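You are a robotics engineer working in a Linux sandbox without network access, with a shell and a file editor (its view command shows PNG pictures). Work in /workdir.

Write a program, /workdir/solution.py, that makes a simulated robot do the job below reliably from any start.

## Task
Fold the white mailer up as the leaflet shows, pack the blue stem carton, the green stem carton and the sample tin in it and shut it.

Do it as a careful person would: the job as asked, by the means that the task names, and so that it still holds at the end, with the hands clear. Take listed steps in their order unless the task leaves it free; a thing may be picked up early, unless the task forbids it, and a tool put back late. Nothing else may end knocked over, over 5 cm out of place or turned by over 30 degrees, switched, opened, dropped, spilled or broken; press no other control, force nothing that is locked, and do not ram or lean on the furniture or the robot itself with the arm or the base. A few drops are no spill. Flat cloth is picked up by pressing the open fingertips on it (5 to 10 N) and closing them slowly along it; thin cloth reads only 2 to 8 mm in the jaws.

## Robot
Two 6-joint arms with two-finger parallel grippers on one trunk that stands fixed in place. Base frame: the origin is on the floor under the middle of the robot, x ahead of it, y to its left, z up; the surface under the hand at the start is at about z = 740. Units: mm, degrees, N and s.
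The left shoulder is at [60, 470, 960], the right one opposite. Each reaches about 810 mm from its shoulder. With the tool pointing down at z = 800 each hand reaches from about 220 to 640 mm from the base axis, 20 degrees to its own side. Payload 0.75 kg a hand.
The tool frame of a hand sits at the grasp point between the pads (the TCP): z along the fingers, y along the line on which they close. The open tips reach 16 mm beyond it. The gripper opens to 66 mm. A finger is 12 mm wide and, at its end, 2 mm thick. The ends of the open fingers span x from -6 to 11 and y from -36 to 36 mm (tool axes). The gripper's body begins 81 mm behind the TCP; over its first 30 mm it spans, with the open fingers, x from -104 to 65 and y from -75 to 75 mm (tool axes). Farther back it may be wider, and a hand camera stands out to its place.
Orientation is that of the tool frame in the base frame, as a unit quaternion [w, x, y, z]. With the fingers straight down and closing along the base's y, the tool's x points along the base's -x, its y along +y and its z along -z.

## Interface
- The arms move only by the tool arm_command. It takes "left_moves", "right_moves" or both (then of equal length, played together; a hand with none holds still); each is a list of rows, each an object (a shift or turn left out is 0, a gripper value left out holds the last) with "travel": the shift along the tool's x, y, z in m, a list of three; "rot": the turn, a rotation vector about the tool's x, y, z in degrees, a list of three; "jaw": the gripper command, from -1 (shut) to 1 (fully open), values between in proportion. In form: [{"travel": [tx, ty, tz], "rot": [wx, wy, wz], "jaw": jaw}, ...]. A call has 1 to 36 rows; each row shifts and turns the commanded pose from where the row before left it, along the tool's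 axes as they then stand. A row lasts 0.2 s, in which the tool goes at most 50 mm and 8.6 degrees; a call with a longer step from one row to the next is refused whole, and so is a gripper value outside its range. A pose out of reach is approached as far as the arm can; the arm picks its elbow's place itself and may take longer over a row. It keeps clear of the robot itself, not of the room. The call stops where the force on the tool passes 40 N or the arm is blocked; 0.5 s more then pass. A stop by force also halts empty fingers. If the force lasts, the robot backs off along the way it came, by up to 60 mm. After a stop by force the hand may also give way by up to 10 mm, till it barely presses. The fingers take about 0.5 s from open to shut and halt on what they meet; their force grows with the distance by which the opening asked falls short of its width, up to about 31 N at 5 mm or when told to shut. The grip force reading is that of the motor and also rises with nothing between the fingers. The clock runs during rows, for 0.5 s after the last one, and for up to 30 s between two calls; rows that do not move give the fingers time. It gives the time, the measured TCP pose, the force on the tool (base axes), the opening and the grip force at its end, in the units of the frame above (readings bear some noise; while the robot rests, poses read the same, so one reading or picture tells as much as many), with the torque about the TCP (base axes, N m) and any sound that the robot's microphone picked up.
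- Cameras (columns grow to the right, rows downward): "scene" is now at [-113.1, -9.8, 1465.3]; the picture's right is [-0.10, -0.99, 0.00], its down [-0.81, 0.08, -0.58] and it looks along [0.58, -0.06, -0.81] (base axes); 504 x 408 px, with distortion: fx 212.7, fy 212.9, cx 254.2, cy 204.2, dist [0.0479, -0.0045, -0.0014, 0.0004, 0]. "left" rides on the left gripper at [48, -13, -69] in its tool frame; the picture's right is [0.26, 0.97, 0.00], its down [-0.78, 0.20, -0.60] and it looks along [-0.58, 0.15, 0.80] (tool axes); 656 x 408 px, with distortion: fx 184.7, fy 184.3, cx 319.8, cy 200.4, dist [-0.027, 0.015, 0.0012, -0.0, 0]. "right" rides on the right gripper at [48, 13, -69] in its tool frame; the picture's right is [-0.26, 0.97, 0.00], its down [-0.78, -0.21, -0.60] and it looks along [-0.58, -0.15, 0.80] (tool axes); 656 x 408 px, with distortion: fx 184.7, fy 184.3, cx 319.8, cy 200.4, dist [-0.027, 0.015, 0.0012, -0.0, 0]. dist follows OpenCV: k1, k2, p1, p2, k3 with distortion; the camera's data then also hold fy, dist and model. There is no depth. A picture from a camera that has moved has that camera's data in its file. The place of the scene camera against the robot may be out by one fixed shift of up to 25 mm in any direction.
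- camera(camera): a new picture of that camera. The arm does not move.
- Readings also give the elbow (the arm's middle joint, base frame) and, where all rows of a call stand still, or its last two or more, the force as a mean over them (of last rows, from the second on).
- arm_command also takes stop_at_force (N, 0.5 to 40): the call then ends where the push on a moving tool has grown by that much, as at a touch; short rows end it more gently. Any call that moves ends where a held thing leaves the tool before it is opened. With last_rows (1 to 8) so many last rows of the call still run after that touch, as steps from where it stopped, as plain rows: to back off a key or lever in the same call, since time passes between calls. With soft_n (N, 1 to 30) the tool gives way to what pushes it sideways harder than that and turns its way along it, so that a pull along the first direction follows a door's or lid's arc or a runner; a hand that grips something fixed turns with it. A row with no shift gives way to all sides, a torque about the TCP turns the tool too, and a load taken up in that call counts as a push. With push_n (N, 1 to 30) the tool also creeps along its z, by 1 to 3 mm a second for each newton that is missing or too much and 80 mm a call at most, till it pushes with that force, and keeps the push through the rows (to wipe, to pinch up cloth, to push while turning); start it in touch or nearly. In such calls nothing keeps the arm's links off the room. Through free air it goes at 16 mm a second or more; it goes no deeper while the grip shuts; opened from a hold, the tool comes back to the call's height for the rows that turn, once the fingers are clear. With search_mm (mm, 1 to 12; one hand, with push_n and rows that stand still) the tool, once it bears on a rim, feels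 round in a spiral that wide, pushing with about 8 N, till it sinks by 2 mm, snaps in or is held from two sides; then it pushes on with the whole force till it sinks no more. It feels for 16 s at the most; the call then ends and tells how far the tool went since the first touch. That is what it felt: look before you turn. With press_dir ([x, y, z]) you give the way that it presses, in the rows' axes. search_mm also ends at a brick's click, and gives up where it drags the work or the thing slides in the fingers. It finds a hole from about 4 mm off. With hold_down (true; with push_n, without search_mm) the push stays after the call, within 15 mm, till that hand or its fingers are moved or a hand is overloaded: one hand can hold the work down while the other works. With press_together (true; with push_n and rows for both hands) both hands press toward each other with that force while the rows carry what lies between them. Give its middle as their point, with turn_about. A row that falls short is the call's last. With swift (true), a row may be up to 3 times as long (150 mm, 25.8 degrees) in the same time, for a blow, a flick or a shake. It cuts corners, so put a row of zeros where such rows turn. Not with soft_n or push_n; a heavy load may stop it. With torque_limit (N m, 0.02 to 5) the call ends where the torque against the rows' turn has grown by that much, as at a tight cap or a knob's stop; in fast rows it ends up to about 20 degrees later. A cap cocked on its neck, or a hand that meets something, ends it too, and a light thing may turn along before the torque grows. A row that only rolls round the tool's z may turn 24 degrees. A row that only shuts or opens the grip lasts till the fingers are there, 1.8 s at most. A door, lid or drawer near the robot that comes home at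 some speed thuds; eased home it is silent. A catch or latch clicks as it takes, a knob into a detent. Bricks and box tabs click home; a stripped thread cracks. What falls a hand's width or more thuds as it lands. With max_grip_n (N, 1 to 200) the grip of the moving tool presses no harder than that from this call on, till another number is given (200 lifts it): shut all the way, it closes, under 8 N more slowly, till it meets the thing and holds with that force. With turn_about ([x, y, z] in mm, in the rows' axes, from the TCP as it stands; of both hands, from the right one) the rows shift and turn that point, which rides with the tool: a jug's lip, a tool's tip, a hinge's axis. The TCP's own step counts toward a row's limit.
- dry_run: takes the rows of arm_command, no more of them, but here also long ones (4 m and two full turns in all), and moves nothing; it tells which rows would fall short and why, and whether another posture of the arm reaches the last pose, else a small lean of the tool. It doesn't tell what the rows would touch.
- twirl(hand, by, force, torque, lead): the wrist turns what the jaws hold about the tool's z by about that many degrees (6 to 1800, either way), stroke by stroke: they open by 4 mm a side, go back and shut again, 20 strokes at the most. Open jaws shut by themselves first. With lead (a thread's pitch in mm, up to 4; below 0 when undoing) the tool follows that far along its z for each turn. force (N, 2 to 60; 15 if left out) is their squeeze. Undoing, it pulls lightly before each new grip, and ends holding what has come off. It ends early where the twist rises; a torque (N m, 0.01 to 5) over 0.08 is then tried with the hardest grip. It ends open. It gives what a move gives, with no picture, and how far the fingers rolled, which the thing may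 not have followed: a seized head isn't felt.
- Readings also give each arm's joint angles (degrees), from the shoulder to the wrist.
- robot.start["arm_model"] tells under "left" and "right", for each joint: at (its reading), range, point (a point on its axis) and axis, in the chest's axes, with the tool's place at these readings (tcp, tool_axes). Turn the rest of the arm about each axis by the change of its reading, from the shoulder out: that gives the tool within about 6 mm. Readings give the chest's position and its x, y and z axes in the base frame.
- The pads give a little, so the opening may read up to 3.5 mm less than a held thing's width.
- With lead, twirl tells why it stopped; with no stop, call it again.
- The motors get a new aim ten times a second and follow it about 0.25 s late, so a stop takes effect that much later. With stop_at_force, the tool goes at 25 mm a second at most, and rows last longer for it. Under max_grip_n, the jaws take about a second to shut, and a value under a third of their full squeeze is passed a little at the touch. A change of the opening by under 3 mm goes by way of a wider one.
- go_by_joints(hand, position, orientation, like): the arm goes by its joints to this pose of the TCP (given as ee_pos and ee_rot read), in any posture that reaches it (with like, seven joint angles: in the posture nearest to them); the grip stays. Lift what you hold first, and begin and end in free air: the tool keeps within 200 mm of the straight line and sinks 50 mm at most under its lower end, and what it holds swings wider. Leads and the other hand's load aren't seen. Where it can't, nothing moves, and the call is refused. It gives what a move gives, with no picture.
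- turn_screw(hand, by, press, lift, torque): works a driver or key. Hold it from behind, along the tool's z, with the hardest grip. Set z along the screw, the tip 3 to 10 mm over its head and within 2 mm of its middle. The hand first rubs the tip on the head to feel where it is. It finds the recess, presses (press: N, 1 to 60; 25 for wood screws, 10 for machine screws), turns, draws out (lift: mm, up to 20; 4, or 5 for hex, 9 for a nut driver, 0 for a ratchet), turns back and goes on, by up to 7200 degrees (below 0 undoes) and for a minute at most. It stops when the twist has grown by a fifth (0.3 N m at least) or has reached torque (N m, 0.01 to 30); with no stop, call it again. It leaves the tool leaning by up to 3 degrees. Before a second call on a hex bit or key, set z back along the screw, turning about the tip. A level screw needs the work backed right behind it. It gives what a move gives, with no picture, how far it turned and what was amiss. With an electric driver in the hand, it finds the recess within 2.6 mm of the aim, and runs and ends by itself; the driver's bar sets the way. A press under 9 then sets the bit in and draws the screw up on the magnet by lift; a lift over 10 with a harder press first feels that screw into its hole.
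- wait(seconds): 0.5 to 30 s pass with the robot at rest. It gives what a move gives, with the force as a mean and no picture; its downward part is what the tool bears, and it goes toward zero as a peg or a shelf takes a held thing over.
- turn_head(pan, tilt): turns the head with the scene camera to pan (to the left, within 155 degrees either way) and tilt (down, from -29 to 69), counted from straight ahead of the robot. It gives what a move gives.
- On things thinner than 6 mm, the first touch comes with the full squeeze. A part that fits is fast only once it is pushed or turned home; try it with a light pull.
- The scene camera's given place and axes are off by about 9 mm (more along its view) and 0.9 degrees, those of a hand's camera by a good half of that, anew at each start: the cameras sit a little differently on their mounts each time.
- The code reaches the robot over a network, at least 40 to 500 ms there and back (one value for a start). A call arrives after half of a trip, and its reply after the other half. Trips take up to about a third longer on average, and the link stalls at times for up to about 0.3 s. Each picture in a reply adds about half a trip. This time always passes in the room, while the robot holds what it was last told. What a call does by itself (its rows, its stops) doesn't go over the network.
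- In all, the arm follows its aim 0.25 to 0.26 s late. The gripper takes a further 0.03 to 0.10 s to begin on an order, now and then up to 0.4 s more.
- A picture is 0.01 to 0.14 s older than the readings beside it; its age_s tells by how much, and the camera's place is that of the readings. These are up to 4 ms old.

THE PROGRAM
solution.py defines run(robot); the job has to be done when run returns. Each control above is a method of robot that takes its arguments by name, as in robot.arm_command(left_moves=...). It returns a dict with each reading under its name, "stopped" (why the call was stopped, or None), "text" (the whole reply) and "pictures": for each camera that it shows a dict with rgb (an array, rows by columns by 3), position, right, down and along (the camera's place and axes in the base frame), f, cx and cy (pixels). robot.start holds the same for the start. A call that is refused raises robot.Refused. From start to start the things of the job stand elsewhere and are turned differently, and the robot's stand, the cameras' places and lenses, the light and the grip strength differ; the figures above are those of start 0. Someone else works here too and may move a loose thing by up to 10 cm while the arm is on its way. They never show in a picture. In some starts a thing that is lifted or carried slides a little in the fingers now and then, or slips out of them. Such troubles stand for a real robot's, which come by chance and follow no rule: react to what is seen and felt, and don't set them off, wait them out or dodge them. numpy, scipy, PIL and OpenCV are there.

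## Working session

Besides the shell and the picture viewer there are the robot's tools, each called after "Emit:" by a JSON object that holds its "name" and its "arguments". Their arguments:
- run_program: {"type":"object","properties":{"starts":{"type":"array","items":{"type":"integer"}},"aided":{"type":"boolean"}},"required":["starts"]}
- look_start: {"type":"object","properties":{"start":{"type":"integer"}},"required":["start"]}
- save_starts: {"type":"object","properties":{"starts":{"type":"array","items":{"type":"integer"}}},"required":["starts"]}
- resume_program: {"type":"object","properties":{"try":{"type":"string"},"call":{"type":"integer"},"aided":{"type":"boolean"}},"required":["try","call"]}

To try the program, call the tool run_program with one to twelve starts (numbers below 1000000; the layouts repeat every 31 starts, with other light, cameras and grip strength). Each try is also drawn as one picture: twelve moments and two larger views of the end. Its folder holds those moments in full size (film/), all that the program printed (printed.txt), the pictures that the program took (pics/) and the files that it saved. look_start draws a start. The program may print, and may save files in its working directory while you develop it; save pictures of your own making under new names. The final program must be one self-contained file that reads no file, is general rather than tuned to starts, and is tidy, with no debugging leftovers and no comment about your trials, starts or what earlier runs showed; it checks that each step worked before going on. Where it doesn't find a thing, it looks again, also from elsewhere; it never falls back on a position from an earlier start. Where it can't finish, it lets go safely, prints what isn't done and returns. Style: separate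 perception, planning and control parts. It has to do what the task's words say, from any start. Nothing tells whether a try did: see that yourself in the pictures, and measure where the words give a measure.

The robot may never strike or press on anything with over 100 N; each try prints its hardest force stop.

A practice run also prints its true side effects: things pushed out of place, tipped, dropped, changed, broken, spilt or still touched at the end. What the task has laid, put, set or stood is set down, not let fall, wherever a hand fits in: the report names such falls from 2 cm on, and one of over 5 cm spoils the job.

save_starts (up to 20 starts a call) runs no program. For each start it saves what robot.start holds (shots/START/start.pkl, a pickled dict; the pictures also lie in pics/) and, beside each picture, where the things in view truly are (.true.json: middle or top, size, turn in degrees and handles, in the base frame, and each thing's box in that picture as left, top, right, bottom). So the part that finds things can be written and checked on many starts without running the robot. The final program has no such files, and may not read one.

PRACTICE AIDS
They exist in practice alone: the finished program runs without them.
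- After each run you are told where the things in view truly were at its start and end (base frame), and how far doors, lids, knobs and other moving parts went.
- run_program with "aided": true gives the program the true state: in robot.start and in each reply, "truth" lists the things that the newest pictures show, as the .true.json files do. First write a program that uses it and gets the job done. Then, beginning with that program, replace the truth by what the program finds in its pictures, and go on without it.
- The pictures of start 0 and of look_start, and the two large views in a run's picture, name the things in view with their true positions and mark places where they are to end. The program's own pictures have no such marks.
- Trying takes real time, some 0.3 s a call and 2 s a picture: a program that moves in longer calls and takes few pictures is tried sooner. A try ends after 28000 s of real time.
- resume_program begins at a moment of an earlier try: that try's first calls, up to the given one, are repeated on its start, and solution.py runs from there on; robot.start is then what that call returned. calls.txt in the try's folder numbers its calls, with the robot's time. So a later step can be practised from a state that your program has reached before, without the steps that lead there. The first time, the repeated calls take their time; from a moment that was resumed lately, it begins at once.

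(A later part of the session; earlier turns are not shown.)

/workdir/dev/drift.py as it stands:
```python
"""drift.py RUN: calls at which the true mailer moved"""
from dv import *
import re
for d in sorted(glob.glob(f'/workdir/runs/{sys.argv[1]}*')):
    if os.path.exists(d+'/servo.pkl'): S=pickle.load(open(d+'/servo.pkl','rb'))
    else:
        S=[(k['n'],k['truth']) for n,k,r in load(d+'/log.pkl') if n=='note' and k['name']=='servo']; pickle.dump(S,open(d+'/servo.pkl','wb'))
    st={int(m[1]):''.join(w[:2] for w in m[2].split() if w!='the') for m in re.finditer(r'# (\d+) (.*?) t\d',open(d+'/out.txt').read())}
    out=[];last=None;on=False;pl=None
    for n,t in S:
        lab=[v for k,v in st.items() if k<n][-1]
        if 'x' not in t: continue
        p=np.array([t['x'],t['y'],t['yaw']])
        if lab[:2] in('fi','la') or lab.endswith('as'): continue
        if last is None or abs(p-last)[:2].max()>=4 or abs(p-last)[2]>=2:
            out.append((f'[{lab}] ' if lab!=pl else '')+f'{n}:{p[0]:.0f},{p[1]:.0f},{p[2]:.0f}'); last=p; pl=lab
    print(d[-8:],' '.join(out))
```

Emit:
{"name": "run_program", "arguments": {"starts": [32,37,38,40,41,42], "aided": true}}

```text
start 32: the program ran to its end; ended at 1485 s after 672 calls; force stops 2, the hardest at 40 N; side effects: none; picture: runs/065_start32/film.png
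truly, at the start (base frame, mm): white mailer middle [319.0, -144.0, 741.0], turned -98.0 degrees; blue stem carton middle [356.0, 150.0, 749.0], turned 15.0 degrees; white mailer inside top [322.0, -144.0, 743.0], turned -98.0 degrees; green stem carton middle [297.0, -434.0, 749.0], turned -9.0 degrees; sample tin middle [468.0, -373.0, 748.0], turned -92.0 degrees; white mailer left front ear middle [251.0, -24.0, 741.0], turned to -0.0 degrees (shut 90.0, open 0.0); white mailer left outer wall middle [336.0, -25.0, 741.0], turned to -0.0 degrees (shut 90.0, open 0.0); white mailer left wall top middle [341.0, 10.0, 741.0], turned to 0.0 degrees (shut 90.0, open 0.0); white mailer front wall middle [234.0, -131.0, 741.0], turned to -0.0 degrees (shut 90.0, open 0.0); white mailer left inner wall middle [345.0, 44.0, 741.0], turned to 0.0 degrees (shut 90.0, open 0.0); white mailer left back ear middle [417.0, -48.0, 741.0], turned to 0.0 degrees (shut 90.0, open 0.0); white mailer back wall middle [403.0, -156.0, 741.0], turned to -0.0 degrees (shut 90.0, open 0.0); white mailer right inner wall middle [292.0, -331.0, 741.0], turned to 0.0 degrees (shut 90.0, open 0.0); white mailer right front ear middle [220.0, -239.0, 741.0], turned to -0.0 degrees (shut 90.0, open 0.0); white mailer right outer wall middle [301.0, -262.0, 741.0], turned to -0.0 degrees (shut 90.0, open 0.0); white mailer right wall top middle [296.0, -297.0, 741.0], turned to 0.0 degrees (shut 90.0, open 0.0)
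truly, at the end (base frame, mm): white mailer middle [385.0, -10.0, 742.0], turned -92.0 degrees; white mailer inside top [389.0, -10.0, 743.0], turned -92.0 degrees; white mailer right wall top middle [382.0, -95.0, 805.0], turned to 82.0 degrees (shut 90.0, open 0.0); white mailer left wall top middle [387.0, 75.0, 804.0], turned to 95.0 degrees (shut 90.0, open 0.0); white mailer right outer wall middle [382.0, -98.0, 773.0], turned to 89.6 degrees (shut 90.0, open 0.0); white mailer right inner wall middle [382.0, -91.0, 774.0], turned to 97.3 degrees (shut 90.0, open 0.0); white mailer right lid wing middle [384.0, -87.0, 779.0], turned to 89.1 degrees (shut 90.0, open 0.0); white mailer left outer wall middle [387.0, 79.0, 773.0], turned to 89.6 degrees (shut 90.0, open 0.0); white mailer left inner wall middle [387.0, 71.0, 773.0], turned to 84.3 degrees (shut 90.0, open 0.0); white mailer left lid wing middle [388.0, 67.0, 779.0], turned to 89.0 degrees (shut 90.0, open 0.0); white mailer lid middle [385.0, -10.0, 802.0], turned to 91.5 degrees (shut 90.0, open 0.0)
truly, parts that move: white mailer left front ear turns from 90 (shut) to 0 (open) degrees: -0 at the start, -43 to 166 on the way, 89.5 at the end; white mailer left outer wall turns from 90 (shut) to 0 (open) degrees: -0 at the start, -0.2 to 90.3 on the way, 89.6 at the end; white mailer left wall top turns from 90 (shut) to 0 (open) degrees: 0 at the start, -0.2 to 95.1 on the way, 95 at the end; white mailer front wall turns from 90 (shut) to 0 (open) degrees: -0 at the start, -0 to 152.5 on the way, 89.4 at the end; white mailer left inner wall turns from 90 (shut) to 0 (open) degrees: 0 at the start, 0 to 109.7 on the way, 84.3 at the end; white mailer left back ear turns from 90 (shut) to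 0 (open) degrees: 0 at the start, -66.3 to 150.9 on the way, 89.5 at the end; white mailer back wall turns from 90 (shut) to 0 (open) degrees: -0 at the start, -0 to 159.2 on the way, 91 at the end; white mailer right inner wall turns from 90 (shut) to 0 (open) degrees: 0 at the start, 0 to 109.4 on the way, 97.3 at the end

start 37: the program ran to its end; ended at 1830 s after 667 calls; force stops 0; side effects: none; picture: runs/065_start37/film.png
truly, at the start (base frame, mm): white mailer middle [345.0, -142.0, 741.0], turned -120.0 degrees; blue stem carton middle [297.0, 92.0, 749.0], turned -9.0 degrees; white mailer inside top [349.0, -144.0, 743.0], turned -120.0 degrees; green stem carton middle [370.0, -379.0, 749.0], turned 35.0 degrees; sample tin middle [527.0, -376.0, 748.0], turned -98.0 degrees; white mailer left front ear middle [327.0, -6.0, 741.0], turned to -0.0 degrees (shut 90.0, open 0.0); white mailer front wall middle [271.0, -100.0, 741.0], turned to 0.0 degrees (shut 90.0, open 0.0); white mailer left outer wall middle [405.0, -38.0, 741.0], turned to -0.0 degrees (shut 90.0, open 0.0); white mailer left wall top middle [423.0, -8.0, 741.0], turned to 0.0 degrees (shut 90.0, open 0.0); white mailer left inner wall middle [440.0, 21.0, 741.0], turned to 0.0 degrees (shut 90.0, open 0.0); white mailer right front ear middle [218.0, -194.0, 741.0], turned to -0.0 degrees (shut 90.0, open 0.0); white mailer left back ear middle [472.0, -90.0, 741.0], turned to 0.0 degrees (shut 90.0, open 0.0); white mailer back wall middle [419.0, -185.0, 741.0], turned to -0.0 degrees (shut 90.0, open 0.0); white mailer right outer wall middle [285.0, -246.0, 741.0], turned to -0.0 degrees (shut 90.0, open 0.0); white mailer right wall top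 middle [268.0, -276.0, 741.0], turned to 0.0 degrees (shut 90.0, open 0.0); white mailer right back ear middle [363.0, -279.0, 741.0], turned to 0.0 degrees (shut 90.0, open 0.0)
truly, at the end (base frame, mm): white mailer middle [392.0, -12.0, 741.0], turned -91.0 degrees; white mailer inside top [396.0, -12.0, 743.0], turned -91.0 degrees; white mailer right wall top middle [390.0, -97.0, 805.0], turned to 82.3 degrees (shut 90.0, open 0.0); white mailer left wall top middle [395.0, 73.0, 805.0], turned to 86.6 degrees (shut 90.0, open 0.0); white mailer right outer wall middle [390.0, -100.0, 773.0], turned to 89.6 degrees (shut 90.0, open 0.0); white mailer right inner wall middle [390.0, -93.0, 774.0], turned to 97.0 degrees (shut 90.0, open 0.0); white mailer right lid wing middle [392.0, -89.0, 779.0], turned to 89.1 degrees (shut 90.0, open 0.0); white mailer left outer wall middle [395.0, 77.0, 773.0], turned to 89.6 degrees (shut 90.0, open 0.0); white mailer left inner wall middle [395.0, 70.0, 774.0], turned to 92.7 degrees (shut 90.0, open 0.0); white mailer left lid wing middle [395.0, 66.0, 779.0], turned to 89.0 degrees (shut 90.0, open 0.0); white mailer lid middle [393.0, -12.0, 802.0], turned to 91.2 degrees (shut 90.0, open 0.0)
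truly, parts that move: white mailer left front ear turns from 90 (shut) to 0 (open) degrees: -0 at the start, -48.8 to 168.4 on the way, 89.5 at the end; white mailer front wall turns from 90 (shut) to 0 (open) degrees: 0 at the start, 0 to 154.1 on the way, 89.1 at the end; white mailer left outer wall turns from 90 (shut) to 0 (open) degrees: -0 at the start, -0.3 to 90.4 on the way, 89.6 at the end; white mailer left wall top turns from 90 (shut) to 0 (open) degrees: 0 at the start, -0.6 to 99 on the way, 86.6 at the end; white mailer left inner wall turns from 90 (shut) to 0 (open) degrees: 0 at the start, -0.5 to 106.4 on the way, 92.7 at the end; white mailer right front ear turns from 90 (shut) to 0 (open) degrees: -0 at the start, -48.8 to 154.2 on the way, 89.5 at the end; white mailer left back ear turns from 90 (shut) to 0 (open) degrees: 0 at the start, -65.9 to 153.1 on the way, 89.5 at the end; white mailer back wall turns from 90 (shut) to 0 (open) degrees: -0 at the start, -0 to 158.9 on the way, 91.2 at the end

start 38: the program ran to its end; ended at 1597 s after 653 calls; force stops 0; side effects: none; picture: runs/065_start38/film.png
truly, at the start (base frame, mm): white mailer middle [378.0, -164.0, 741.0], turned -84.0 degrees; blue stem carton middle [390.0, 145.0, 749.0], turned 8.0 degrees; white mailer inside top [382.0, -164.0, 743.0], turned -84.0 degrees; green stem carton middle [299.0, -434.0, 749.0], turned 37.0 degrees; sample tin middle [612.0, -297.0, 748.0], turned -123.0 degrees; white mailer left front ear middle [283.0, -65.0, 741.0], turned to -0.0 degrees (shut 90.0, open 0.0); white mailer left wall top middle [361.0, -10.0, 741.0], turned to 0.0 degrees (shut 90.0, open 0.0); white mailer left inner wall middle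 [357.0, 24.0, 741.0], turned to 0.0 degrees (shut 90.0, open 0.0); white mailer left outer wall middle [365.0, -45.0, 741.0], turned to -0.0 degrees (shut 90.0, open 0.0); white mailer front wall middle [294.0, -174.0, 741.0], turned to 0.0 degrees (shut 90.0, open 0.0); white mailer left back ear middle [450.0, -47.0, 741.0], turned to 0.0 degrees (shut 90.0, open 0.0); white mailer right inner wall middle [399.0, -352.0, 741.0], turned to 0.0 degrees (shut 90.0, open 0.0); white mailer right wall top middle [395.0, -318.0, 741.0], turned to 0.0 degrees (shut 90.0, open 0.0); white mailer back wall middle [463.0, -155.0, 741.0], turned to -0.0 degrees (shut 90.0, open 0.0); white mailer right outer wall middle [392.0, -283.0, 741.0], turned to -0.0 degrees (shut 90.0, open 0.0); white mailer right front ear middle [307.0, -282.0, 741.0], turned to -0.0 degrees (shut 90.0, open 0.0)
truly, at the end (base frame, mm): white mailer middle [377.0, -7.0, 742.0], turned -91.0 degrees; white mailer inside top [381.0, -7.0, 743.0], turned -91.0 degrees; white mailer right wall top middle [376.0, -92.0, 804.0], turned to 92.7 degrees (shut 90.0, open 0.0); white mailer right outer wall middle [375.0, -96.0, 773.0], turned to 89.6 degrees (shut 90.0, open 0.0); white mailer left wall top middle [378.0, 78.0, 804.0], turned to 95.0 degrees (shut 90.0, open 0.0); white mailer right inner wall middle [376.0, -88.0, 773.0], turned to 86.7 degrees (shut 90.0, open 0.0); white mailer right lid wing middle [377.0, -83.0, 779.0], turned to 91.5 degrees (shut 90.0, open 0.0); white mailer left outer wall middle [378.0, 81.0, 773.0], turned to 89.6 degrees (shut 90.0, open 0.0); white mailer left inner wall middle [378.0, 75.0, 773.0], turned to 84.8 degrees (shut 90.0, open 0.0); white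 mailer left lid wing middle [379.0, 71.0, 779.0], turned to 88.6 degrees (shut 90.0, open 0.0); white mailer lid middle [377.0, -7.0, 802.0], turned to 91.2 degrees (shut 90.0, open 0.0); white mailer front wall middle [322.0, -6.0, 773.0], turned to 88.4 degrees (shut 90.0, open 0.0)
truly, parts that move: white mailer left front ear turns from 90 (shut) to 0 (open) degrees: -0 at the start, -34.7 to 170.8 on the way, 89.5 at the end; white mailer left wall top turns from 90 (shut) to 0 (open) degrees: 0 at the start, -0.2 to 99.2 on the way, 95 at the end; white mailer left inner wall turns from 90 (shut) to 0 (open) degrees: 0 at the start, 0 to 109.5 on the way, 84.8 at the end; white mailer left outer wall turns from 90 (shut) to 0 (open) degrees: -0 at the start, -0.2 to 90.4 on the way, 89.6 at the end; white mailer front wall turns from 90 (shut) to 0 (open) degrees: 0 at the start, 0 to 150.3 on the way, 88.4 at the end; white mailer left back ear turns from 90 (shut) to 0 (open) degrees: 0 at the start, -70.1 to 156 on the way, 89.4 at the end; white mailer right inner wall turns from 90 (shut) to 0 (open) degrees: 0 at the start, -0.1 to 110 on the way, 86.7 at the end; white mailer right wall top turns from 90 (shut) to 0 (open) degrees: 0 at the start, 0 to 99.3 on the way, 92.7 at the end

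start 40: the program ran to its end; ended at 1551 s after 618 calls; force stops 1, the hardest at 40 N; side effects: none; picture: runs/065_start40/film.png
truly, at the start (base frame, mm): white mailer middle [381.0, -150.0, 741.0], turned -86.0 degrees; blue stem carton middle [468.0, 126.0, 749.0], turned -10.0 degrees; white mailer inside top [385.0, -150.0, 743.0], turned -86.0 degrees; green stem carton middle [358.0, -437.0, 749.0], turned 27.0 degrees; sample tin middle [473.0, -394.0, 748.0], turned -112.0 degrees; white mailer left front ear middle [290.0, -48.0, 741.0], turned to -0.0 degrees (shut 90.0, open 0.0); white mailer left outer wall middle [373.0, -30.0, 741.0], turned to -0.0 degrees (shut 90.0, open 0.0); white mailer left wall top middle [370.0, 5.0, 741.0], turned to 0.0 degrees (shut 90.0, open 0.0); white mailer left inner wall middle [367.0, 39.0, 741.0], turned to 0.0 degrees (shut 90.0, open 0.0); white mailer front wall middle [296.0, -156.0, 741.0], turned to 0.0 degrees (shut 90.0, open 0.0); white mailer right inner wall middle [395.0, -338.0, 741.0], turned to 0.0 degrees (shut 90.0, open 0.0); white mailer left back ear middle [457.0, -35.0, 741.0], turned to 0.0 degrees (shut 90.0, open 0.0); white mailer right wall top middle [393.0, -304.0, 741.0], turned to 0.0 degrees (shut 90.0, open 0.0); white mailer right outer wall middle [390.0, -270.0, 741.0], turned to -0.0 degrees (shut 90.0, open 0.0); white mailer back wall middle [467.0, -144.0, 741.0], turned to -0.0 degrees (shut 90.0, open 0.0); white mailer right front ear middle [306.0, -265.0, 741.0], turned to -0.0 degrees (shut 90.0, open 0.0)
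truly, at the end (base frame, mm): white mailer middle [399.0, -8.0, 741.0], turned -88.0 degrees; white mailer inside top [403.0, -8.0, 743.0], turned -88.0 degrees; white mailer right wall top middle [402.0, -93.0, 805.0], turned to 81.2 degrees (shut 90.0, open 0.0); white mailer right outer wall middle [402.0, -97.0, 773.0], turned to 89.6 degrees (shut 90.0, open 0.0); white mailer left wall top middle [396.0, 77.0, 805.0], turned to 90.1 degrees (shut 90.0, open 0.0); white mailer right inner wall middle [402.0, -90.0, 775.0], turned to 98.1 degrees (shut 90.0, open 0.0); white mailer right lid wing middle [403.0, -86.0, 779.0], turned to 89.1 degrees (shut 90.0, open 0.0); white mailer left outer wall middle [396.0, 80.0, 773.0], turned to 89.6 degrees (shut 90.0, open 0.0); white mailer left lid wing middle [397.0, 69.0, 779.0], turned to 89.0 degrees (shut 90.0, open 0.0); white mailer lid middle [399.0, -8.0, 802.0], turned to 91.1 degrees (shut 90.0, open 0.0); white mailer front wall middle [344.0, -10.0, 773.0], turned to 88.1 degrees (shut 90.0, open 0.0); white mailer tuck flap middle [348.0, -10.0, 772.0], turned to 88.4 degrees (shut 90.0, open 0.0)
truly, parts that move: white mailer left front ear turns from 90 (shut) to 0 (open) degrees: -0 at the start, -43.9 to 165.4 on the way, 89.5 at the end; white mailer left outer wall turns from 90 (shut) to 0 (open) degrees: -0 at the start, -0.1 to 90.4 on the way, 89.6 at the end; white mailer left wall top turns from 90 (shut) to 0 (open) degrees: 0 at the start, -0.2 to 99 on the way, 90.1 at the end; white mailer left inner wall turns from 90 (shut) to 0 (open) degrees: 0 at the start, -0.1 to 108.9 on the way, 89.2 at the end; white mailer front wall turns from 90 (shut) to 0 (open) degrees: 0 at the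 start, 0 to 152.7 on the way, 88.1 at the end; white mailer right inner wall turns from 90 (shut) to 0 (open) degrees: 0 at the start, -0.1 to 108.8 on the way, 98.1 at the end; white mailer left back ear turns from 90 (shut) to 0 (open) degrees: 0 at the start, -69.1 to 149.9 on the way, 89.8 at the end; white mailer right wall top turns from 90 (shut) to 0 (open) degrees: 0 at the start, 0 to 98.4 on the way, 81.2 at the end

start 41: the program ran to its end; ended at 1405 s after 611 calls; force stops 1, the hardest at 40 N; side effects: none; picture: runs/065_start41/film.png
truly, at the start (base frame, mm): white mailer middle [339.0, -121.0, 741.0], turned -123.0 degrees; blue stem carton middle [314.0, 95.0, 749.0], turned -14.0 degrees; white mailer inside top [342.0, -124.0, 743.0], turned -123.0 degrees; green stem carton middle [381.0, -454.0, 749.0], turned -7.0 degrees; sample tin middle [359.0, -377.0, 748.0], turned -71.0 degrees; white mailer front wall middle [268.0, -75.0, 741.0], turned to 0.0 degrees (shut 90.0, open 0.0); white mailer left front ear middle [328.0, 16.0, 741.0], turned to -0.0 degrees (shut 90.0, open 0.0); white mailer left outer wall middle [405.0, -21.0, 741.0], turned to -0.0 degrees (shut 90.0, open 0.0); white mailer left wall top middle [424.0, 8.0, 741.0], turned to 0.0 degrees (shut 90.0, open 0.0); white mailer right front ear middle [209.0, -166.0, 741.0], turned to -0.0 degrees (shut 90.0, open 0.0); white mailer left inner wall middle [442.0, 37.0, 741.0], turned to 0.0 degrees (shut 90.0, open 0.0); white mailer back wall middle [411.0, -168.0, 741.0], turned to -0.0 degrees (shut 90.0, open 0.0); white mailer left back ear middle [469.0, -76.0, 741.0], turned to 0.0 degrees (shut 90.0, open 0.0); white mailer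 right outer wall middle [273.0, -222.0, 741.0], turned to -0.0 degrees (shut 90.0, open 0.0); white mailer right wall top middle [254.0, -251.0, 741.0], turned to 0.0 degrees (shut 90.0, open 0.0); white mailer right back ear middle [350.0, -258.0, 741.0], turned to 0.0 degrees (shut 90.0, open 0.0)
truly, at the end (base frame, mm): white mailer middle [387.0, -9.0, 741.0], turned -91.0 degrees; white mailer inside top [391.0, -9.0, 743.0], turned -91.0 degrees; white mailer right wall top middle [386.0, -94.0, 805.0], turned to 81.5 degrees (shut 90.0, open 0.0); white mailer left wall top middle [388.0, 76.0, 804.0], turned to 94.4 degrees (shut 90.0, open 0.0); white mailer right outer wall middle [386.0, -98.0, 773.0], turned to 89.6 degrees (shut 90.0, open 0.0); white mailer right inner wall middle [386.0, -91.0, 775.0], turned to 97.8 degrees (shut 90.0, open 0.0); white mailer right lid wing middle [387.0, -86.0, 779.0], turned to 91.0 degrees (shut 90.0, open 0.0); white mailer left outer wall middle [388.0, 79.0, 773.0], turned to 89.6 degrees (shut 90.0, open 0.0); white mailer left lid wing middle [389.0, 68.0, 779.0], turned to 88.6 degrees (shut 90.0, open 0.0); white mailer lid middle [387.0, -9.0, 802.0], turned to 91.2 degrees (shut 90.0, open 0.0)
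truly, parts that move: white mailer front wall turns from 90 (shut) to 0 (open) degrees: 0 at the start, 0 to 153 on the way, 88.9 at the end; white mailer left front ear turns from 90 (shut) to 0 (open) degrees: -0 at the start, -45 to 167.2 on the way, 89.5 at the end; white mailer left outer wall turns from 90 (shut) to 0 (open) degrees: -0 at the start, -2.1 to 90.4 on the way, 89.6 at the end; white mailer left wall top turns from 90 (shut) to 0 (open) degrees: 0 at the start, -0.3 to 99 on the way, 94.4 at the end; white mailer right front ear turns from 90 (shut) to 0 (open) degrees: -0 at the start, -45 to 154.3 on the way, 89.5 at the end; white mailer left inner wall turns from 90 (shut) to 0 (open) degrees: 0 at the start, -0.2 to 105.4 on the way, 85.4 at the end; white mailer back wall turns from 90 (shut) to 0 (open) degrees: -0 at the start, -0 to 160.2 on the way, 91.2 at the end; white mailer left back ear turns from 90 (shut) to 0 (open) degrees: 0 at the start, -70.4 to 153.5 on the way, 89.5 at the end

start 42: the program ran to its end; ended at 1630 s after 631 calls; force stops 1, the hardest at 40 N; side effects: none; picture: runs/065_start42/film.png
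truly, at the start (base frame, mm): white mailer middle [334.0, -135.0, 741.0], turned -99.0 degrees; blue stem carton middle [322.0, 172.0, 749.0], turned -1.0 degrees; white mailer inside top [338.0, -135.0, 743.0], turned -99.0 degrees; green stem carton middle [437.0, -445.0, 749.0], turned -12.0 degrees; sample tin middle [471.0, -348.0, 748.0], turned -68.0 degrees; white mailer left front ear middle [267.0, -14.0, 741.0], turned to -0.0 degrees (shut 90.0, open 0.0); white mailer left outer wall middle [352.0, -16.0, 741.0], turned to -0.0 degrees (shut 90.0, open 0.0); white mailer left wall top middle [357.0, 18.0, 741.0], turned to 0.0 degrees (shut 90.0, open 0.0); white mailer left inner wall middle [363.0, 52.0, 741.0], turned to 0.0 degrees (shut 90.0, open 0.0); white mailer front wall middle [249.0, -121.0, 741.0], turned to 0.0 degrees (shut 90.0, open 0.0); white mailer left back ear middle [433.0, -40.0, 741.0], turned to 0.0 degrees (shut 90.0, open 0.0); white mailer back wall middle [418.0, -148.0, 741.0], turned to -0.0 degrees (shut 90.0, open 0.0); white mailer right front ear middle [234.0, -229.0, 741.0], turned to -0.0 degrees (shut 90.0, open 0.0); white mailer left lid wing middle [517.0, -62.0, 741.0], turned to 0.0 degrees (shut 90.0, open 0.0); white mailer right outer wall middle [315.0, -253.0, 741.0], turned to -0.0 degrees (shut 90.0, open 0.0); white mailer lid middle [501.0, -161.0, 741.0], turned to -0.0 degrees (shut 90.0, open 0.0)
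truly, at the end (base frame, mm): white mailer middle [382.0, -12.0, 741.0], turned -92.0 degrees; white mailer inside top [386.0, -13.0, 743.0], turned -92.0 degrees; white mailer right wall top middle [379.0, -98.0, 805.0], turned to 82.3 degrees (shut 90.0, open 0.0); white mailer right outer wall middle [379.0, -101.0, 773.0], turned to 89.6 degrees (shut 90.0, open 0.0); white mailer right inner wall middle [379.0, -94.0, 774.0], turned to 97.0 degrees (shut 90.0, open 0.0); white mailer right lid wing middle [380.0, -88.0, 779.0], turned to 92.4 degrees (shut 90.0, open 0.0); white mailer left wall top middle [386.0, 73.0, 804.0], turned to 94.5 degrees (shut 90.0, open 0.0); white mailer left outer wall middle [386.0, 76.0, 773.0], turned to 89.6 degrees (shut 90.0, open 0.0); white mailer left lid wing middle [386.0, 65.0, 779.0], turned to 88.6 degrees (shut 90.0, open 0.0); white mailer lid middle [383.0, -12.0, 802.0], turned to 91.3 degrees (shut 90.0, open 0.0); white mailer front wall middle [328.0, -10.0, 773.0], turned to 89.3 degrees (shut 90.0, open 0.0); white mailer tuck flap middle [331.0, -10.0, 772.0], turned to 88.3 degrees (shut 90.0, open 0.0)
truly, parts that move: white mailer left front ear turns from 90 (shut) to 0 (open) degrees: -0 at the start, -45.2 to 172 on the way, 89.6 at the end; white mailer left outer wall turns from 90 (shut) to 0 (open) degrees: -0 at the start, -0.2 to 90.4 on the way, 89.6 at the end; white mailer left wall top turns from 90 (shut) to 0 (open) degrees: 0 at the start, -0.2 to 99.1 on the way, 94.5 at the end; white mailer left inner wall turns from 90 (shut) to 0 (open) degrees: 0 at the start, -0.1 to 107.7 on the way, 85.3 at the end; white mailer front wall turns from 90 (shut) to 0 (open) degrees: 0 at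 the start, 0 to 153.1 on the way, 89.3 at the end; white mailer left back ear turns from 90 (shut) to 0 (open) degrees: 0 at the start, -65 to 153.1 on the way, 89.5 at the end; white mailer back wall turns from 90 (shut) to 0 (open) degrees: -0 at the start, -0 to 158.8 on the way, 91.1 at the end; white mailer right front ear turns from 90 (shut) to 0 (open) degrees: -0 at the start, -45.2 to 150.6 on the way, 89.5 at the end
```

```bash
cd /workdir && ./s 065; cd dev; python3 drift.py 065
```

```text
== 065_start32
47 put blue aside|STOP 55 (L hand) held|61 put blue aside|83 lay blank straight|113 raise back|STOP 124 (L hand) 40N|STOP 127 (L hand) 40N|168 raise front|211 stand back up|236 stand front up|252 R back|270 R front|280 lock R side|325 L back|  RECENTRE 325 {x 392.1, y -10.3, yaw -84.2}|TROUBLE: R hand cannot reach that far|  at ['do:60', 'keep_home:149', 'slide_home:132', 'follow:202']|344 L back|  RECENTRE 344 {x 391.0, y -8.6, yaw -84.5}|382 L front|396 lock L side|436 bend lid back|450 pack blue|477 push blue to back|489 pack green|511 pack tin|532 crease tuck|559 L wing in|576 R wing in|  !! route short R 6 4|612 lower lid|640 tuck in|651 press lid home|672 ALL DONE|
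== 065_start37
46 put blue aside|68 lay blank straight|91 raise back|121 raise front|176 stand back up|199 stand front up|216 R back|234 R front|244 lock R side|287 L back|  RECENTRE 287 {x 393.1, y -5.1, yaw -85.5}|TROUBLE: R hand cannot reach that far|  at ['do:60', 'keep_home:149', 'slide_home:132', 'follow:202']|306 L back|  RECENTRE 306 {x 391.8, y -3.0, yaw -85.5}|340 L front|354 lock L side|404 lock L side|STOP 437 (L hand) held|454 bend lid back|464 pack blue|490 push blue to back|501 pack green|523 pack tin|544 crease tuck|572 L wing in|585 R wing in|613 lower lid|637 tuck in|646 press lid home|667 ALL DONE|
== 065_start38
46 put blue aside|67 lay blank straight|93 raise back|133 raise front|175 stand back up|198 stand front up|215 R back|233 R front|243 lock R side|288 L back|318 L front|328 lock L side|360 bend lid back|370 pack blue|398 push blue to back|410 push blue to back|422 pack green|447 pack tin|471 crease tuck|498 L wing in|  RECENTRE 498 {x 398.5, y -12.3, yaw -83.5}|544 L wing in|556 R wing in|586 R wing in|598 lower lid|620 tuck in|632 press lid home|653 ALL DONE|
== 065_start40
49 put blue aside|69 lay blank straight|95 raise back|STOP 126 (L hand) 40N|159 raise front|203 stand back up|228 stand front up|244 R back|262 R front|272 lock R side|317 L back|343 L front|353 lock L side|385 bend lid back|399 pack blue|427 push blue to back|438 pack green|462 pack tin|484 crease tuck|510 L wing in|523 R wing in|556 lower lid|585 tuck in|597 press lid home|618 ALL DONE|
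== 065_start41
47 put blue aside|68 lay blank straight|91 raise back|STOP 102 (L hand) 40N|123 raise front|167 stand back up|193 stand front up|210 R back|228 R front|238 lock R side|283 L back|  RECENTRE 283 {x 392.6, y -3.1, yaw -84.6}|TROUBLE: R hand cannot reach that far|  at ['do:60', 'keep_home:149', 'slide_home:132', 'follow:202']|302 L back|  RECENTRE 302 {x 391.6, y -2.8, yaw -84.6}|335 L front|345 lock L side|STOP 364 (L hand) held|377 bend lid back|391 pack blue|416 push blue to back|424 push blue to back|436 pack green|457 pack tin|478 crease tuck|505 L wing in|518 R wing in|  !! route short R 6 4|545 R wing in|557 lower lid|579 tuck in|590 press lid home|611 ALL DONE|
== 065_start42
48 put blue aside|70 lay blank straight|89 raise back|STOP 100 (L hand) 40N|133 raise front|176 stand back up|200 stand front up|216 R back|234 R front|244 lock R side|292 L back|322 L front|  RECENTRE 322 {x 386.5, y -14.3, yaw -85.5}|362 lock L side|395 bend lid back|405 pack blue|429 push blue to back|440 pack green|464 pack tin|488 crease tuck|516 L wing in|529 R wing in|558 R wing in|574 lower lid|596 tuck in|STOP 602 (R hand) held|610 press lid home|631 ALL DONE|
23:58:54
_start32 [rabawa] 114:380,-13,-90 140:383,-14,-88 [rafrwa] 206:386,-14,-86 [lorisiwa] 310:389,-14,-84 [folebaeain] 354:382,-17,-90 [lolesiwa] 411:380,-21,-91 [publstcatoba] 483:385,-21,-91 [crtufl] 541:390,-20,-91 553:387,-24,-90 [foriwiin] 598:389,-20,-91 [loli] 625:389,-16,-91 [tuflin] 645:386,-12,-91
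_start37 [rabawa] 92:383,-10,-90 [rafrwa] 170:387,-11,-89 [lorisiwa] 253:388,-9,-87 [folebaeain] 314:382,-15,-90 [folefreain] 341:378,-17,-90 [lolesiwa] 382:381,-19,-92 [publstcatoba] 495:386,-19,-91 [pasati] 538:393,-18,-91 [foriwiin] 604:394,-14,-92
_start38 [rabawa] 94:381,-8,-90 [forifreain] 236:384,-8,-88 [folebaeain] 315:380,-7,-87 [pablstca] 392:376,-10,-87 [publstcatoba] 405:381,-9,-86 416:385,-10,-86 [pagrstca] 441:390,-9,-87 [folewiin] 514:382,-9,-90 [loli] 613:378,-8,-91
_start40 [rabawa] 96:385,-8,-90 117:387,-8,-88 [rafrwa] 197:391,-9,-88 [lorisiwa] 292:393,-7,-86 [folebaeain] 338:394,-7,-88 [pagrstca] 456:398,-5,-89
_start41 [rabawa] 92:389,-8,-90 115:391,-8,-88 [rafrwa] 161:395,-10,-88 [forifreain] 231:394,-6,-87 [lorisiwa] 258:396,-6,-85 [folebaeain] 312:388,-10,-90 [folefreain] 340:384,-9,-88 [lolesiwa] 352:385,-10,-90 [publstcatoba] 419:391,-12,-90 [pagrstca] 451:395,-12,-91 [crtufl] 488:390,-13,-90 [prliho] 595:387,-9,-91
_start42 [rabawa] 90:383,-9,-90 104:385,-9,-88 [rafrwa] 172:389,-12,-87 [foribaeain] 217:385,-9,-88 [lorisiwa] 264:388,-11,-86 [folefreain] 334:384,-14,-88 335:381,-14,-90 [lolesiwa] 371:379,-18,-90 [publstcatoba] 434:385,-19,-90 [crtufl] 499:389,-18,-92 503:386,-22,-91 [foriwiin] 554:386,-18,-92 [loli] 575:387,-22,-92 586:387,-18,-92 589:383,-14,-92
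```

```bash
cd /workdir && ls && wc -l src/*.py && cat build.py && cat dev/dv.py
```

```text
build.py
ck
dev
final.py
o
old
pics
runs
s
shots
solution.py
src
start0
summ.py
   112 src/00_head.py
    95 src/10_card.py
    23 src/15_things.py
   141 src/20_arm.py
   448 src/30_vision.py
    67 src/35_things.py
   250 src/40_control.py
   175 src/50_plan.py
   194 src/55_folds.py
   111 src/57_table.py
   309 src/60_workplace.py
   435 src/70_job.py
  2360 total
import glob
open('/workdir/final.py','w').write('\n\n\n'.join(open(f).read().strip('\n') for f in sorted(glob.glob('/workdir/src/*.py')))+'\n')
"""dev harness: loads src/*.py as module `sol`, logs calls, keeps checkpoints"""
import traceback,sys,glob,types,pickle,os,time,numpy as np
np.set_printoptions(suppress=True,linewidth=200,precision=2)
sol=types.ModuleType('sol');sys.modules['sol']=sol
for f in sorted(glob.glob('/workdir/src/*.py')): exec(compile(open(f).read(),f,'exec'),sol.__dict__)
globals().update({k:v for k,v in sol.__dict__.items() if not k.startswith('__')})
def load(p):
    out=[];f=open(p,'rb')
    while True:
        try: out.append(pickle.load(f))
        except EOFError: return out
class Log:
    def __init__(s,robot,n=0):
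        s.r=robot; s.start=robot.start; s.Refused=robot.Refused; s.f=open('log.pkl','wb'); pickle.dump(('start',{},robot.start),s.f); s.last=robot.start; s.n=n; s.truth={}; s.w=None; s.fresh=set(); s.seen=set()
    def note(s,name,**k):
        pickle.dump(('note',dict(name=name,n=s.n,**k),None),s.f); s.f.flush()
    def __getattr__(s,n):
        def f(**k):
            r=getattr(s.r,n)(**k); s.n+=1; pickle.dump((n,dict(k,n=s.n),r),s.f); s.f.flush()
            if 'left_ee_pos' in r: s.last=r
            if r.get('stopped'): P('STOP',s.n,r['stopped'][:95])
            for l in r['text'].split('\n'):
                if n!='camera' and not l.startswith(('time','left_','right_','chest','head ','stop','left joints','right joints')): P('  >>',s.n,l)
            if r.get('truth'):
                s.fresh={t['name'] for t in r['truth']}; s.seen|=s.fresh; s.truth.update({t['name']:t for t in r['truth']})
            return r
        return f
_out=None
def P(*a):
    global _out
    if _out is None: _out=open('out.txt','w')
    def f(x):
        if isinstance(x,dict): return '{'+', '.join(f'{short(k)} {v:.1f}' if isinstance(v,(float,int)) else f'{k} {v}' for k,v in x.items() if not isinstance(v,(float,int)) or abs(v)>.25)+'}'
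        if isinstance(x,float): return f'{x:.2f}'
        return x
    print(*map(f,a),file=_out,flush=True)
def short(k): return k.replace('left ','L').replace('right ','R').replace('front ear','fe').replace('back ear','be')
TN={'front':'front wall','back':'back wall','lid':'lid','tuck':'tuck flap'}
for s_ in HANDS: TN.update({f'{s_} front ear':f'{s_} front ear',f'{s_} back ear':f'{s_} back ear',f'{s_} wing':f'{s_} lid wing',f'{s_} outer':f'{s_} outer wall',f'{s_} top':f'{s_} wall top',f'{s_} inner':f'{s_} inner wall'})
def true_state(T,only=None):
    m={}
    if 'white mailer' in T:
        t=T['white mailer'];m.update(x=t['centre'][0],y=t['centre'][1],yaw=t['yaw'],dz=t['centre'][2]-741.5 if t['centre'][2]>742 else 0,tilt=t['tilt'])
    for k,n in TN.items():
        n='white mailer '+n
        if n in T and (only is None or n in only): m[k]=T[n]['now']
    return m
def tell(w,label=''):
    r=w.robot;P(r.n,label,'t',r.last['time'],true_state(r.truth,r.fresh))
    r.note('state',label=label,truth=true_state(r.truth),mailer=dict(w.mailer or {}),arms={h:(a.model,a.joints,a.opening) for h,a in w.hands.arms.items()})
def tips(w,*hs):
    B=inverse(w.mailer.frame)
    for h in hs or HANDS: P('    ',h,'tip',(B@w.hands[h].pose)[:3,3].round(1),'goal',(B@w.hands[h].goal_pose)[:3,3].round(1),'F',(B[:3,:3]@w.robot.last[h+'_contact_force']).round(),'w',w.hands[h].opening)
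def save(job,label=''):
    w=job.work; r=w.robot;w.robot=w.hands.robot=None; t=job.troubles; job.troubles=None
    pickle.dump((job,r.n,r.truth,label),open(f'ck_{r.n}.pkl','wb'));w.robot=w.hands.robot=r; job.troubles=t
def begin(robot,ck=None):
    sol.print=P
    if not ck: return sol.Job(Log(robot)),None
    job,n,T,label=pickle.load(open(glob.glob(f'/workdir/runs/{ck[0]}*/ck_{ck[1]}.pkl')[0],'rb')); w=job.work; w.robot=w.hands.robot=Log(robot,n);w.robot.truth=T
    job.troubles=StepFailed,robot.Refused
    if 'left_ee_pos' in robot.start:
        for a in w.hands.arms.values(): a.read(robot.start)
    for a in w.hands.arms.values(): a.in_step=getattr(a,'in_step',True)
    return job,label
def go(robot,ck=None,until=None,attempts=None):
    job,label=begin(robot,ck); steps=list(job.steps()); r=job.work.robot; t0=time.time()
    if attempts: sol.ATTEMPTS=attempts
    while label and steps[0][0]!=label: steps.pop(0)
    try:
        for what,done,action,*args in steps:
            if until and until in what: save(job,what); P('#',r.n,'UNTIL',what); return job
            def check():
                ok=done()
                if not ok: save(job,what); P('#',r.n,what,f't{r.last.get("time",0):.0f} real{time.time()-t0:.0f}')
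                return ok
            job.do(what,check,action,*args)
        job.free_hands(); P('#',r.n,'ALL DONE',f't{r.last.get("time",0):.0f} real{time.time()-t0:.0f}')
    except Exception as e:
        P('#',r.n,'EXC',repr(e),[f'{os.path.basename(t.filename)}:{t.lineno}' for t in traceback.extract_tb(e.__traceback__)])
    return job
_recover=sol.Job.recover
def recover(self):
    P('  at',[f'{t.name}:{t.lineno}' for t in traceback.extract_tb(sys.exc_info()[2]) if 'src' in t.filename]); _recover(self)
sol.Job.recover=recover
_view=sol.Workplace.view
def view(self,camera,*a,**k):
    v=_view(self,camera,*a,**k);r=self.robot
    r.note('view',cam=camera,camera=v.camera,spread=v.spread,truth=true_state(r.truth),fresh=true_state(r.truth,r.fresh),mailer=dict(self.mailer or {}),arms={h:(a.model,a.joints,a.opening) for h,a in self.hands.arms.items()});return v
sol.Workplace.view=view

_take=sol.Hands.take
def take(self,reply):
    r=_take(self,reply)
    if hasattr(self.robot,'note'): self.robot.note('servo',truth=true_state(self.robot.truth),d={h:(a.goal.copy(),a.aim.copy(),a.way.copy(),a.joints.copy(),a.push.copy(),a.opening) for h,a in self.arms.items()})
    return r
sol.Hands.take=take

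# ---- clearance helpers
from scipy.spatial import ConvexHull
def planes(b): return np.unique(ConvexHull(b).equations.round(5),axis=0)
def sdf(b,p): e=planes(b); return (p@e[:,:3].T+e[:,3]).max(1)
def dense(b,n=7):
    s=np.linspace(0,1,n)[:,None,None,None]; return (s*b[:,None]+(1-s)*b[None]).reshape(-1,3)
PP={}
for i_,(n_,p_) in enumerate(PANELS.items()):
    lo,hi=p_.outline.min(0),p_.outline.max(0); g=cuboid(np.arange(lo[0],hi[0],3),np.arange(lo[1],hi[1],3),[0])
    PP[n_]=np.r_[g[p_.outside_by(g)<0],EDGES.points[EDGES.panel==i_]]
BN=['f-','f+','r-','r+','rail','wrist','mount','cam','fore','upper']
PLATFORM=cuboid((-300,200),(-700,700),(600,833))
def clear(w,state,mailer=None,lim=8):
    """state {hand:(pose,opening)}"""
    out=[];bl={}
    for h in HANDS:
        a=w.hands[h]
        if h in state:
            j=a.model.posture(state[h][0])
            if j is None: out.append(f'{h} UNREACHABLE'); continue
            if a.model.margin(j)<8 or abs(j[4])<12: out.append(f'{h} joints {j.round()}')
            bl[h]=a.model.blocks(j,state[h][1])
        else: bl[h]=a.model.blocks(a.joints,a.opening)
    for h in bl:
        if h not in state: continue
        for n,b in zip(BN[:9],bl[h]):
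            if n[0]!='f' or n=='fore':
                if b[:,2].min()-TABLE_Z<lim: out.append(f'{h[0]}.{n}-table {b[:,2].min()-TABLE_Z:.0f}')
            d=sdf(PLATFORM,dense(b)).min()
            if d<lim+8: out.append(f'{h[0]}.{n}-platform {d:.0f}')
            for pn,f in (mailer or w.mailer).panel_frames().items():
                d=sdf(b,apply(f,PP[pn])).min()-1.5
                if d<(lim if n[:2] not in('f-','f+') else 2): out.append(f'{h[0]}.{n}-{short(pn)} {d:.0f}')
    if len(bl)==2:
        d=min((min(sdf(a,dense(b)).min(),sdf(b,dense(a)).min()),m,n) for m,a in zip(BN[:9],bl['left']) for n,b in zip(BN[:9],bl['right']))
        if d[0]<25: out.append(f'l.{d[1]}-r.{d[2]} {d[0]:.0f}')
    return '; '.join(out)
def truth(w,*names):
    t=true_state(w.robot.truth,w.robot.fresh); return {short(k):t.get(k,'?') for k in names}
def mir(h,T): return T if h=='right' else np.diag((-1,1,1,1.))@T@np.diag((1,-1,1,1.))
def fin(p,R,op,toward): return pose(np.array(p,float)-R[:,1]*np.sign(R[:,1]@toward)*op/2-R[:,0]*np.clip(R[:,0]@toward*30,-1,1)*4.9,R)
def ftip(w,h,toward):
    T=inverse(w.mailer.frame)@w.hands[h].pose; return (T[:3,3]+T[:3,1]*np.sign(T[:3,1]@toward)*w.hands[h].opening/2+T[:3,0]*np.clip(T[:3,0]@toward*10,-1,1)*4.9).round(1)
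def sync(w):
    t=true_state(w.robot.truth); w.mailer=w.mailer.changed({k:v for k,v in t.items() if k in CREASES})
_route=sol.Surroundings.route
def route(self,target,opening,detours):
    r=_route(self,target,opening,detours); s=self.shortfall(r,opening)
    if s>4: P('  !! route short',self.arm.name,round(s),len(r))
    return r
sol.Surroundings.route=route
_spot=sol.Workplace.spot
def spot(self,hand,thing,*a):
    ok=_spot(self,hand,thing,*a); t=self.robot.truth.get(thing.name); p=thing.place
    P(self.robot.n,'spot',thing.name[0],f'{p[0,3]:.0f},{p[1,3]:.0f},{wrapped(bearing(p[:3,0]),180):.0f}' if ok else 'NONE',*([f'true {t["centre"][0]:.0f},{t["centre"][1]:.0f},{wrapped(t["yaw"],180):.0f} z{t["centre"][2]:.0f}'+(f' TILT {t["tilt"]}' if t['tilt'] else '')] if t else []))
    return ok
sol.Workplace.spot=spot
_look=sol.Workplace.look
def look(self,*cams,**k):
    r=self.robot; before=dict(self.mailer); r.seen=set(); f=_look(self,*cams,**k); t=true_state(r.truth,r.seen); M=self.mailer
    r.note('look',before=before,kw=k,after=dict(M)); ex=k.get('expect') or {}
    P(r.n,f'look {f.agreement:.2f} @{M["x"]:.0f},{M["y"]:.0f},{M["yaw"]:.1f}',*([f'err {M["x"]-t["x"]:.0f},{M["y"]-t["y"]:.0f},{M["yaw"]-t["yaw"]:.0f}'+(f' TILT {t["tilt"]}' if t['tilt'] else '')] if 'x' in t else []),
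      *[f'{short(n)} {M[n]:.0f}'+('' if f.confirms(n) else '?')+(f'(TRUE {t[n]:.0f})' if abs(t.get(n,M[n])-M[n])>3 else '') for n in CREASES if n in ex or abs(t.get(n,M[n])-M[n])>3 or abs(M[n]-before[n])>3])
    return f
sol.Workplace.look=look
_play=sol.Hands.play
def play(self,joint_paths,*a,**k):
    msg=set()
    for h,p in joint_paths.items():
        p=np.array([self[h].goal]+list(p))
        if abs(np.diff(p,axis=0)).max()>14: msg.add(f'{h} joint step {abs(np.diff(p,axis=0)).max(0).round()} pitch {abs(p[:,4]).min():.0f}')
        if p[:,2].min()<-56: msg.add(f'{h} far {p[:,2].min():.0f}')
    if msg: P('  !!',self.robot.n+1,*msg)
    return _play(self,joint_paths,*a,**k)
sol.Hands.play=play

_sh=sol.Job.slide_home
def slide_home_(self,l):
    if self.laid_straight: P('  RECENTRE',self.work.robot.n,{k:self.mailer[k] for k in HOME})
    _sh(self,l)
sol.Job.slide_home=slide_home_
```

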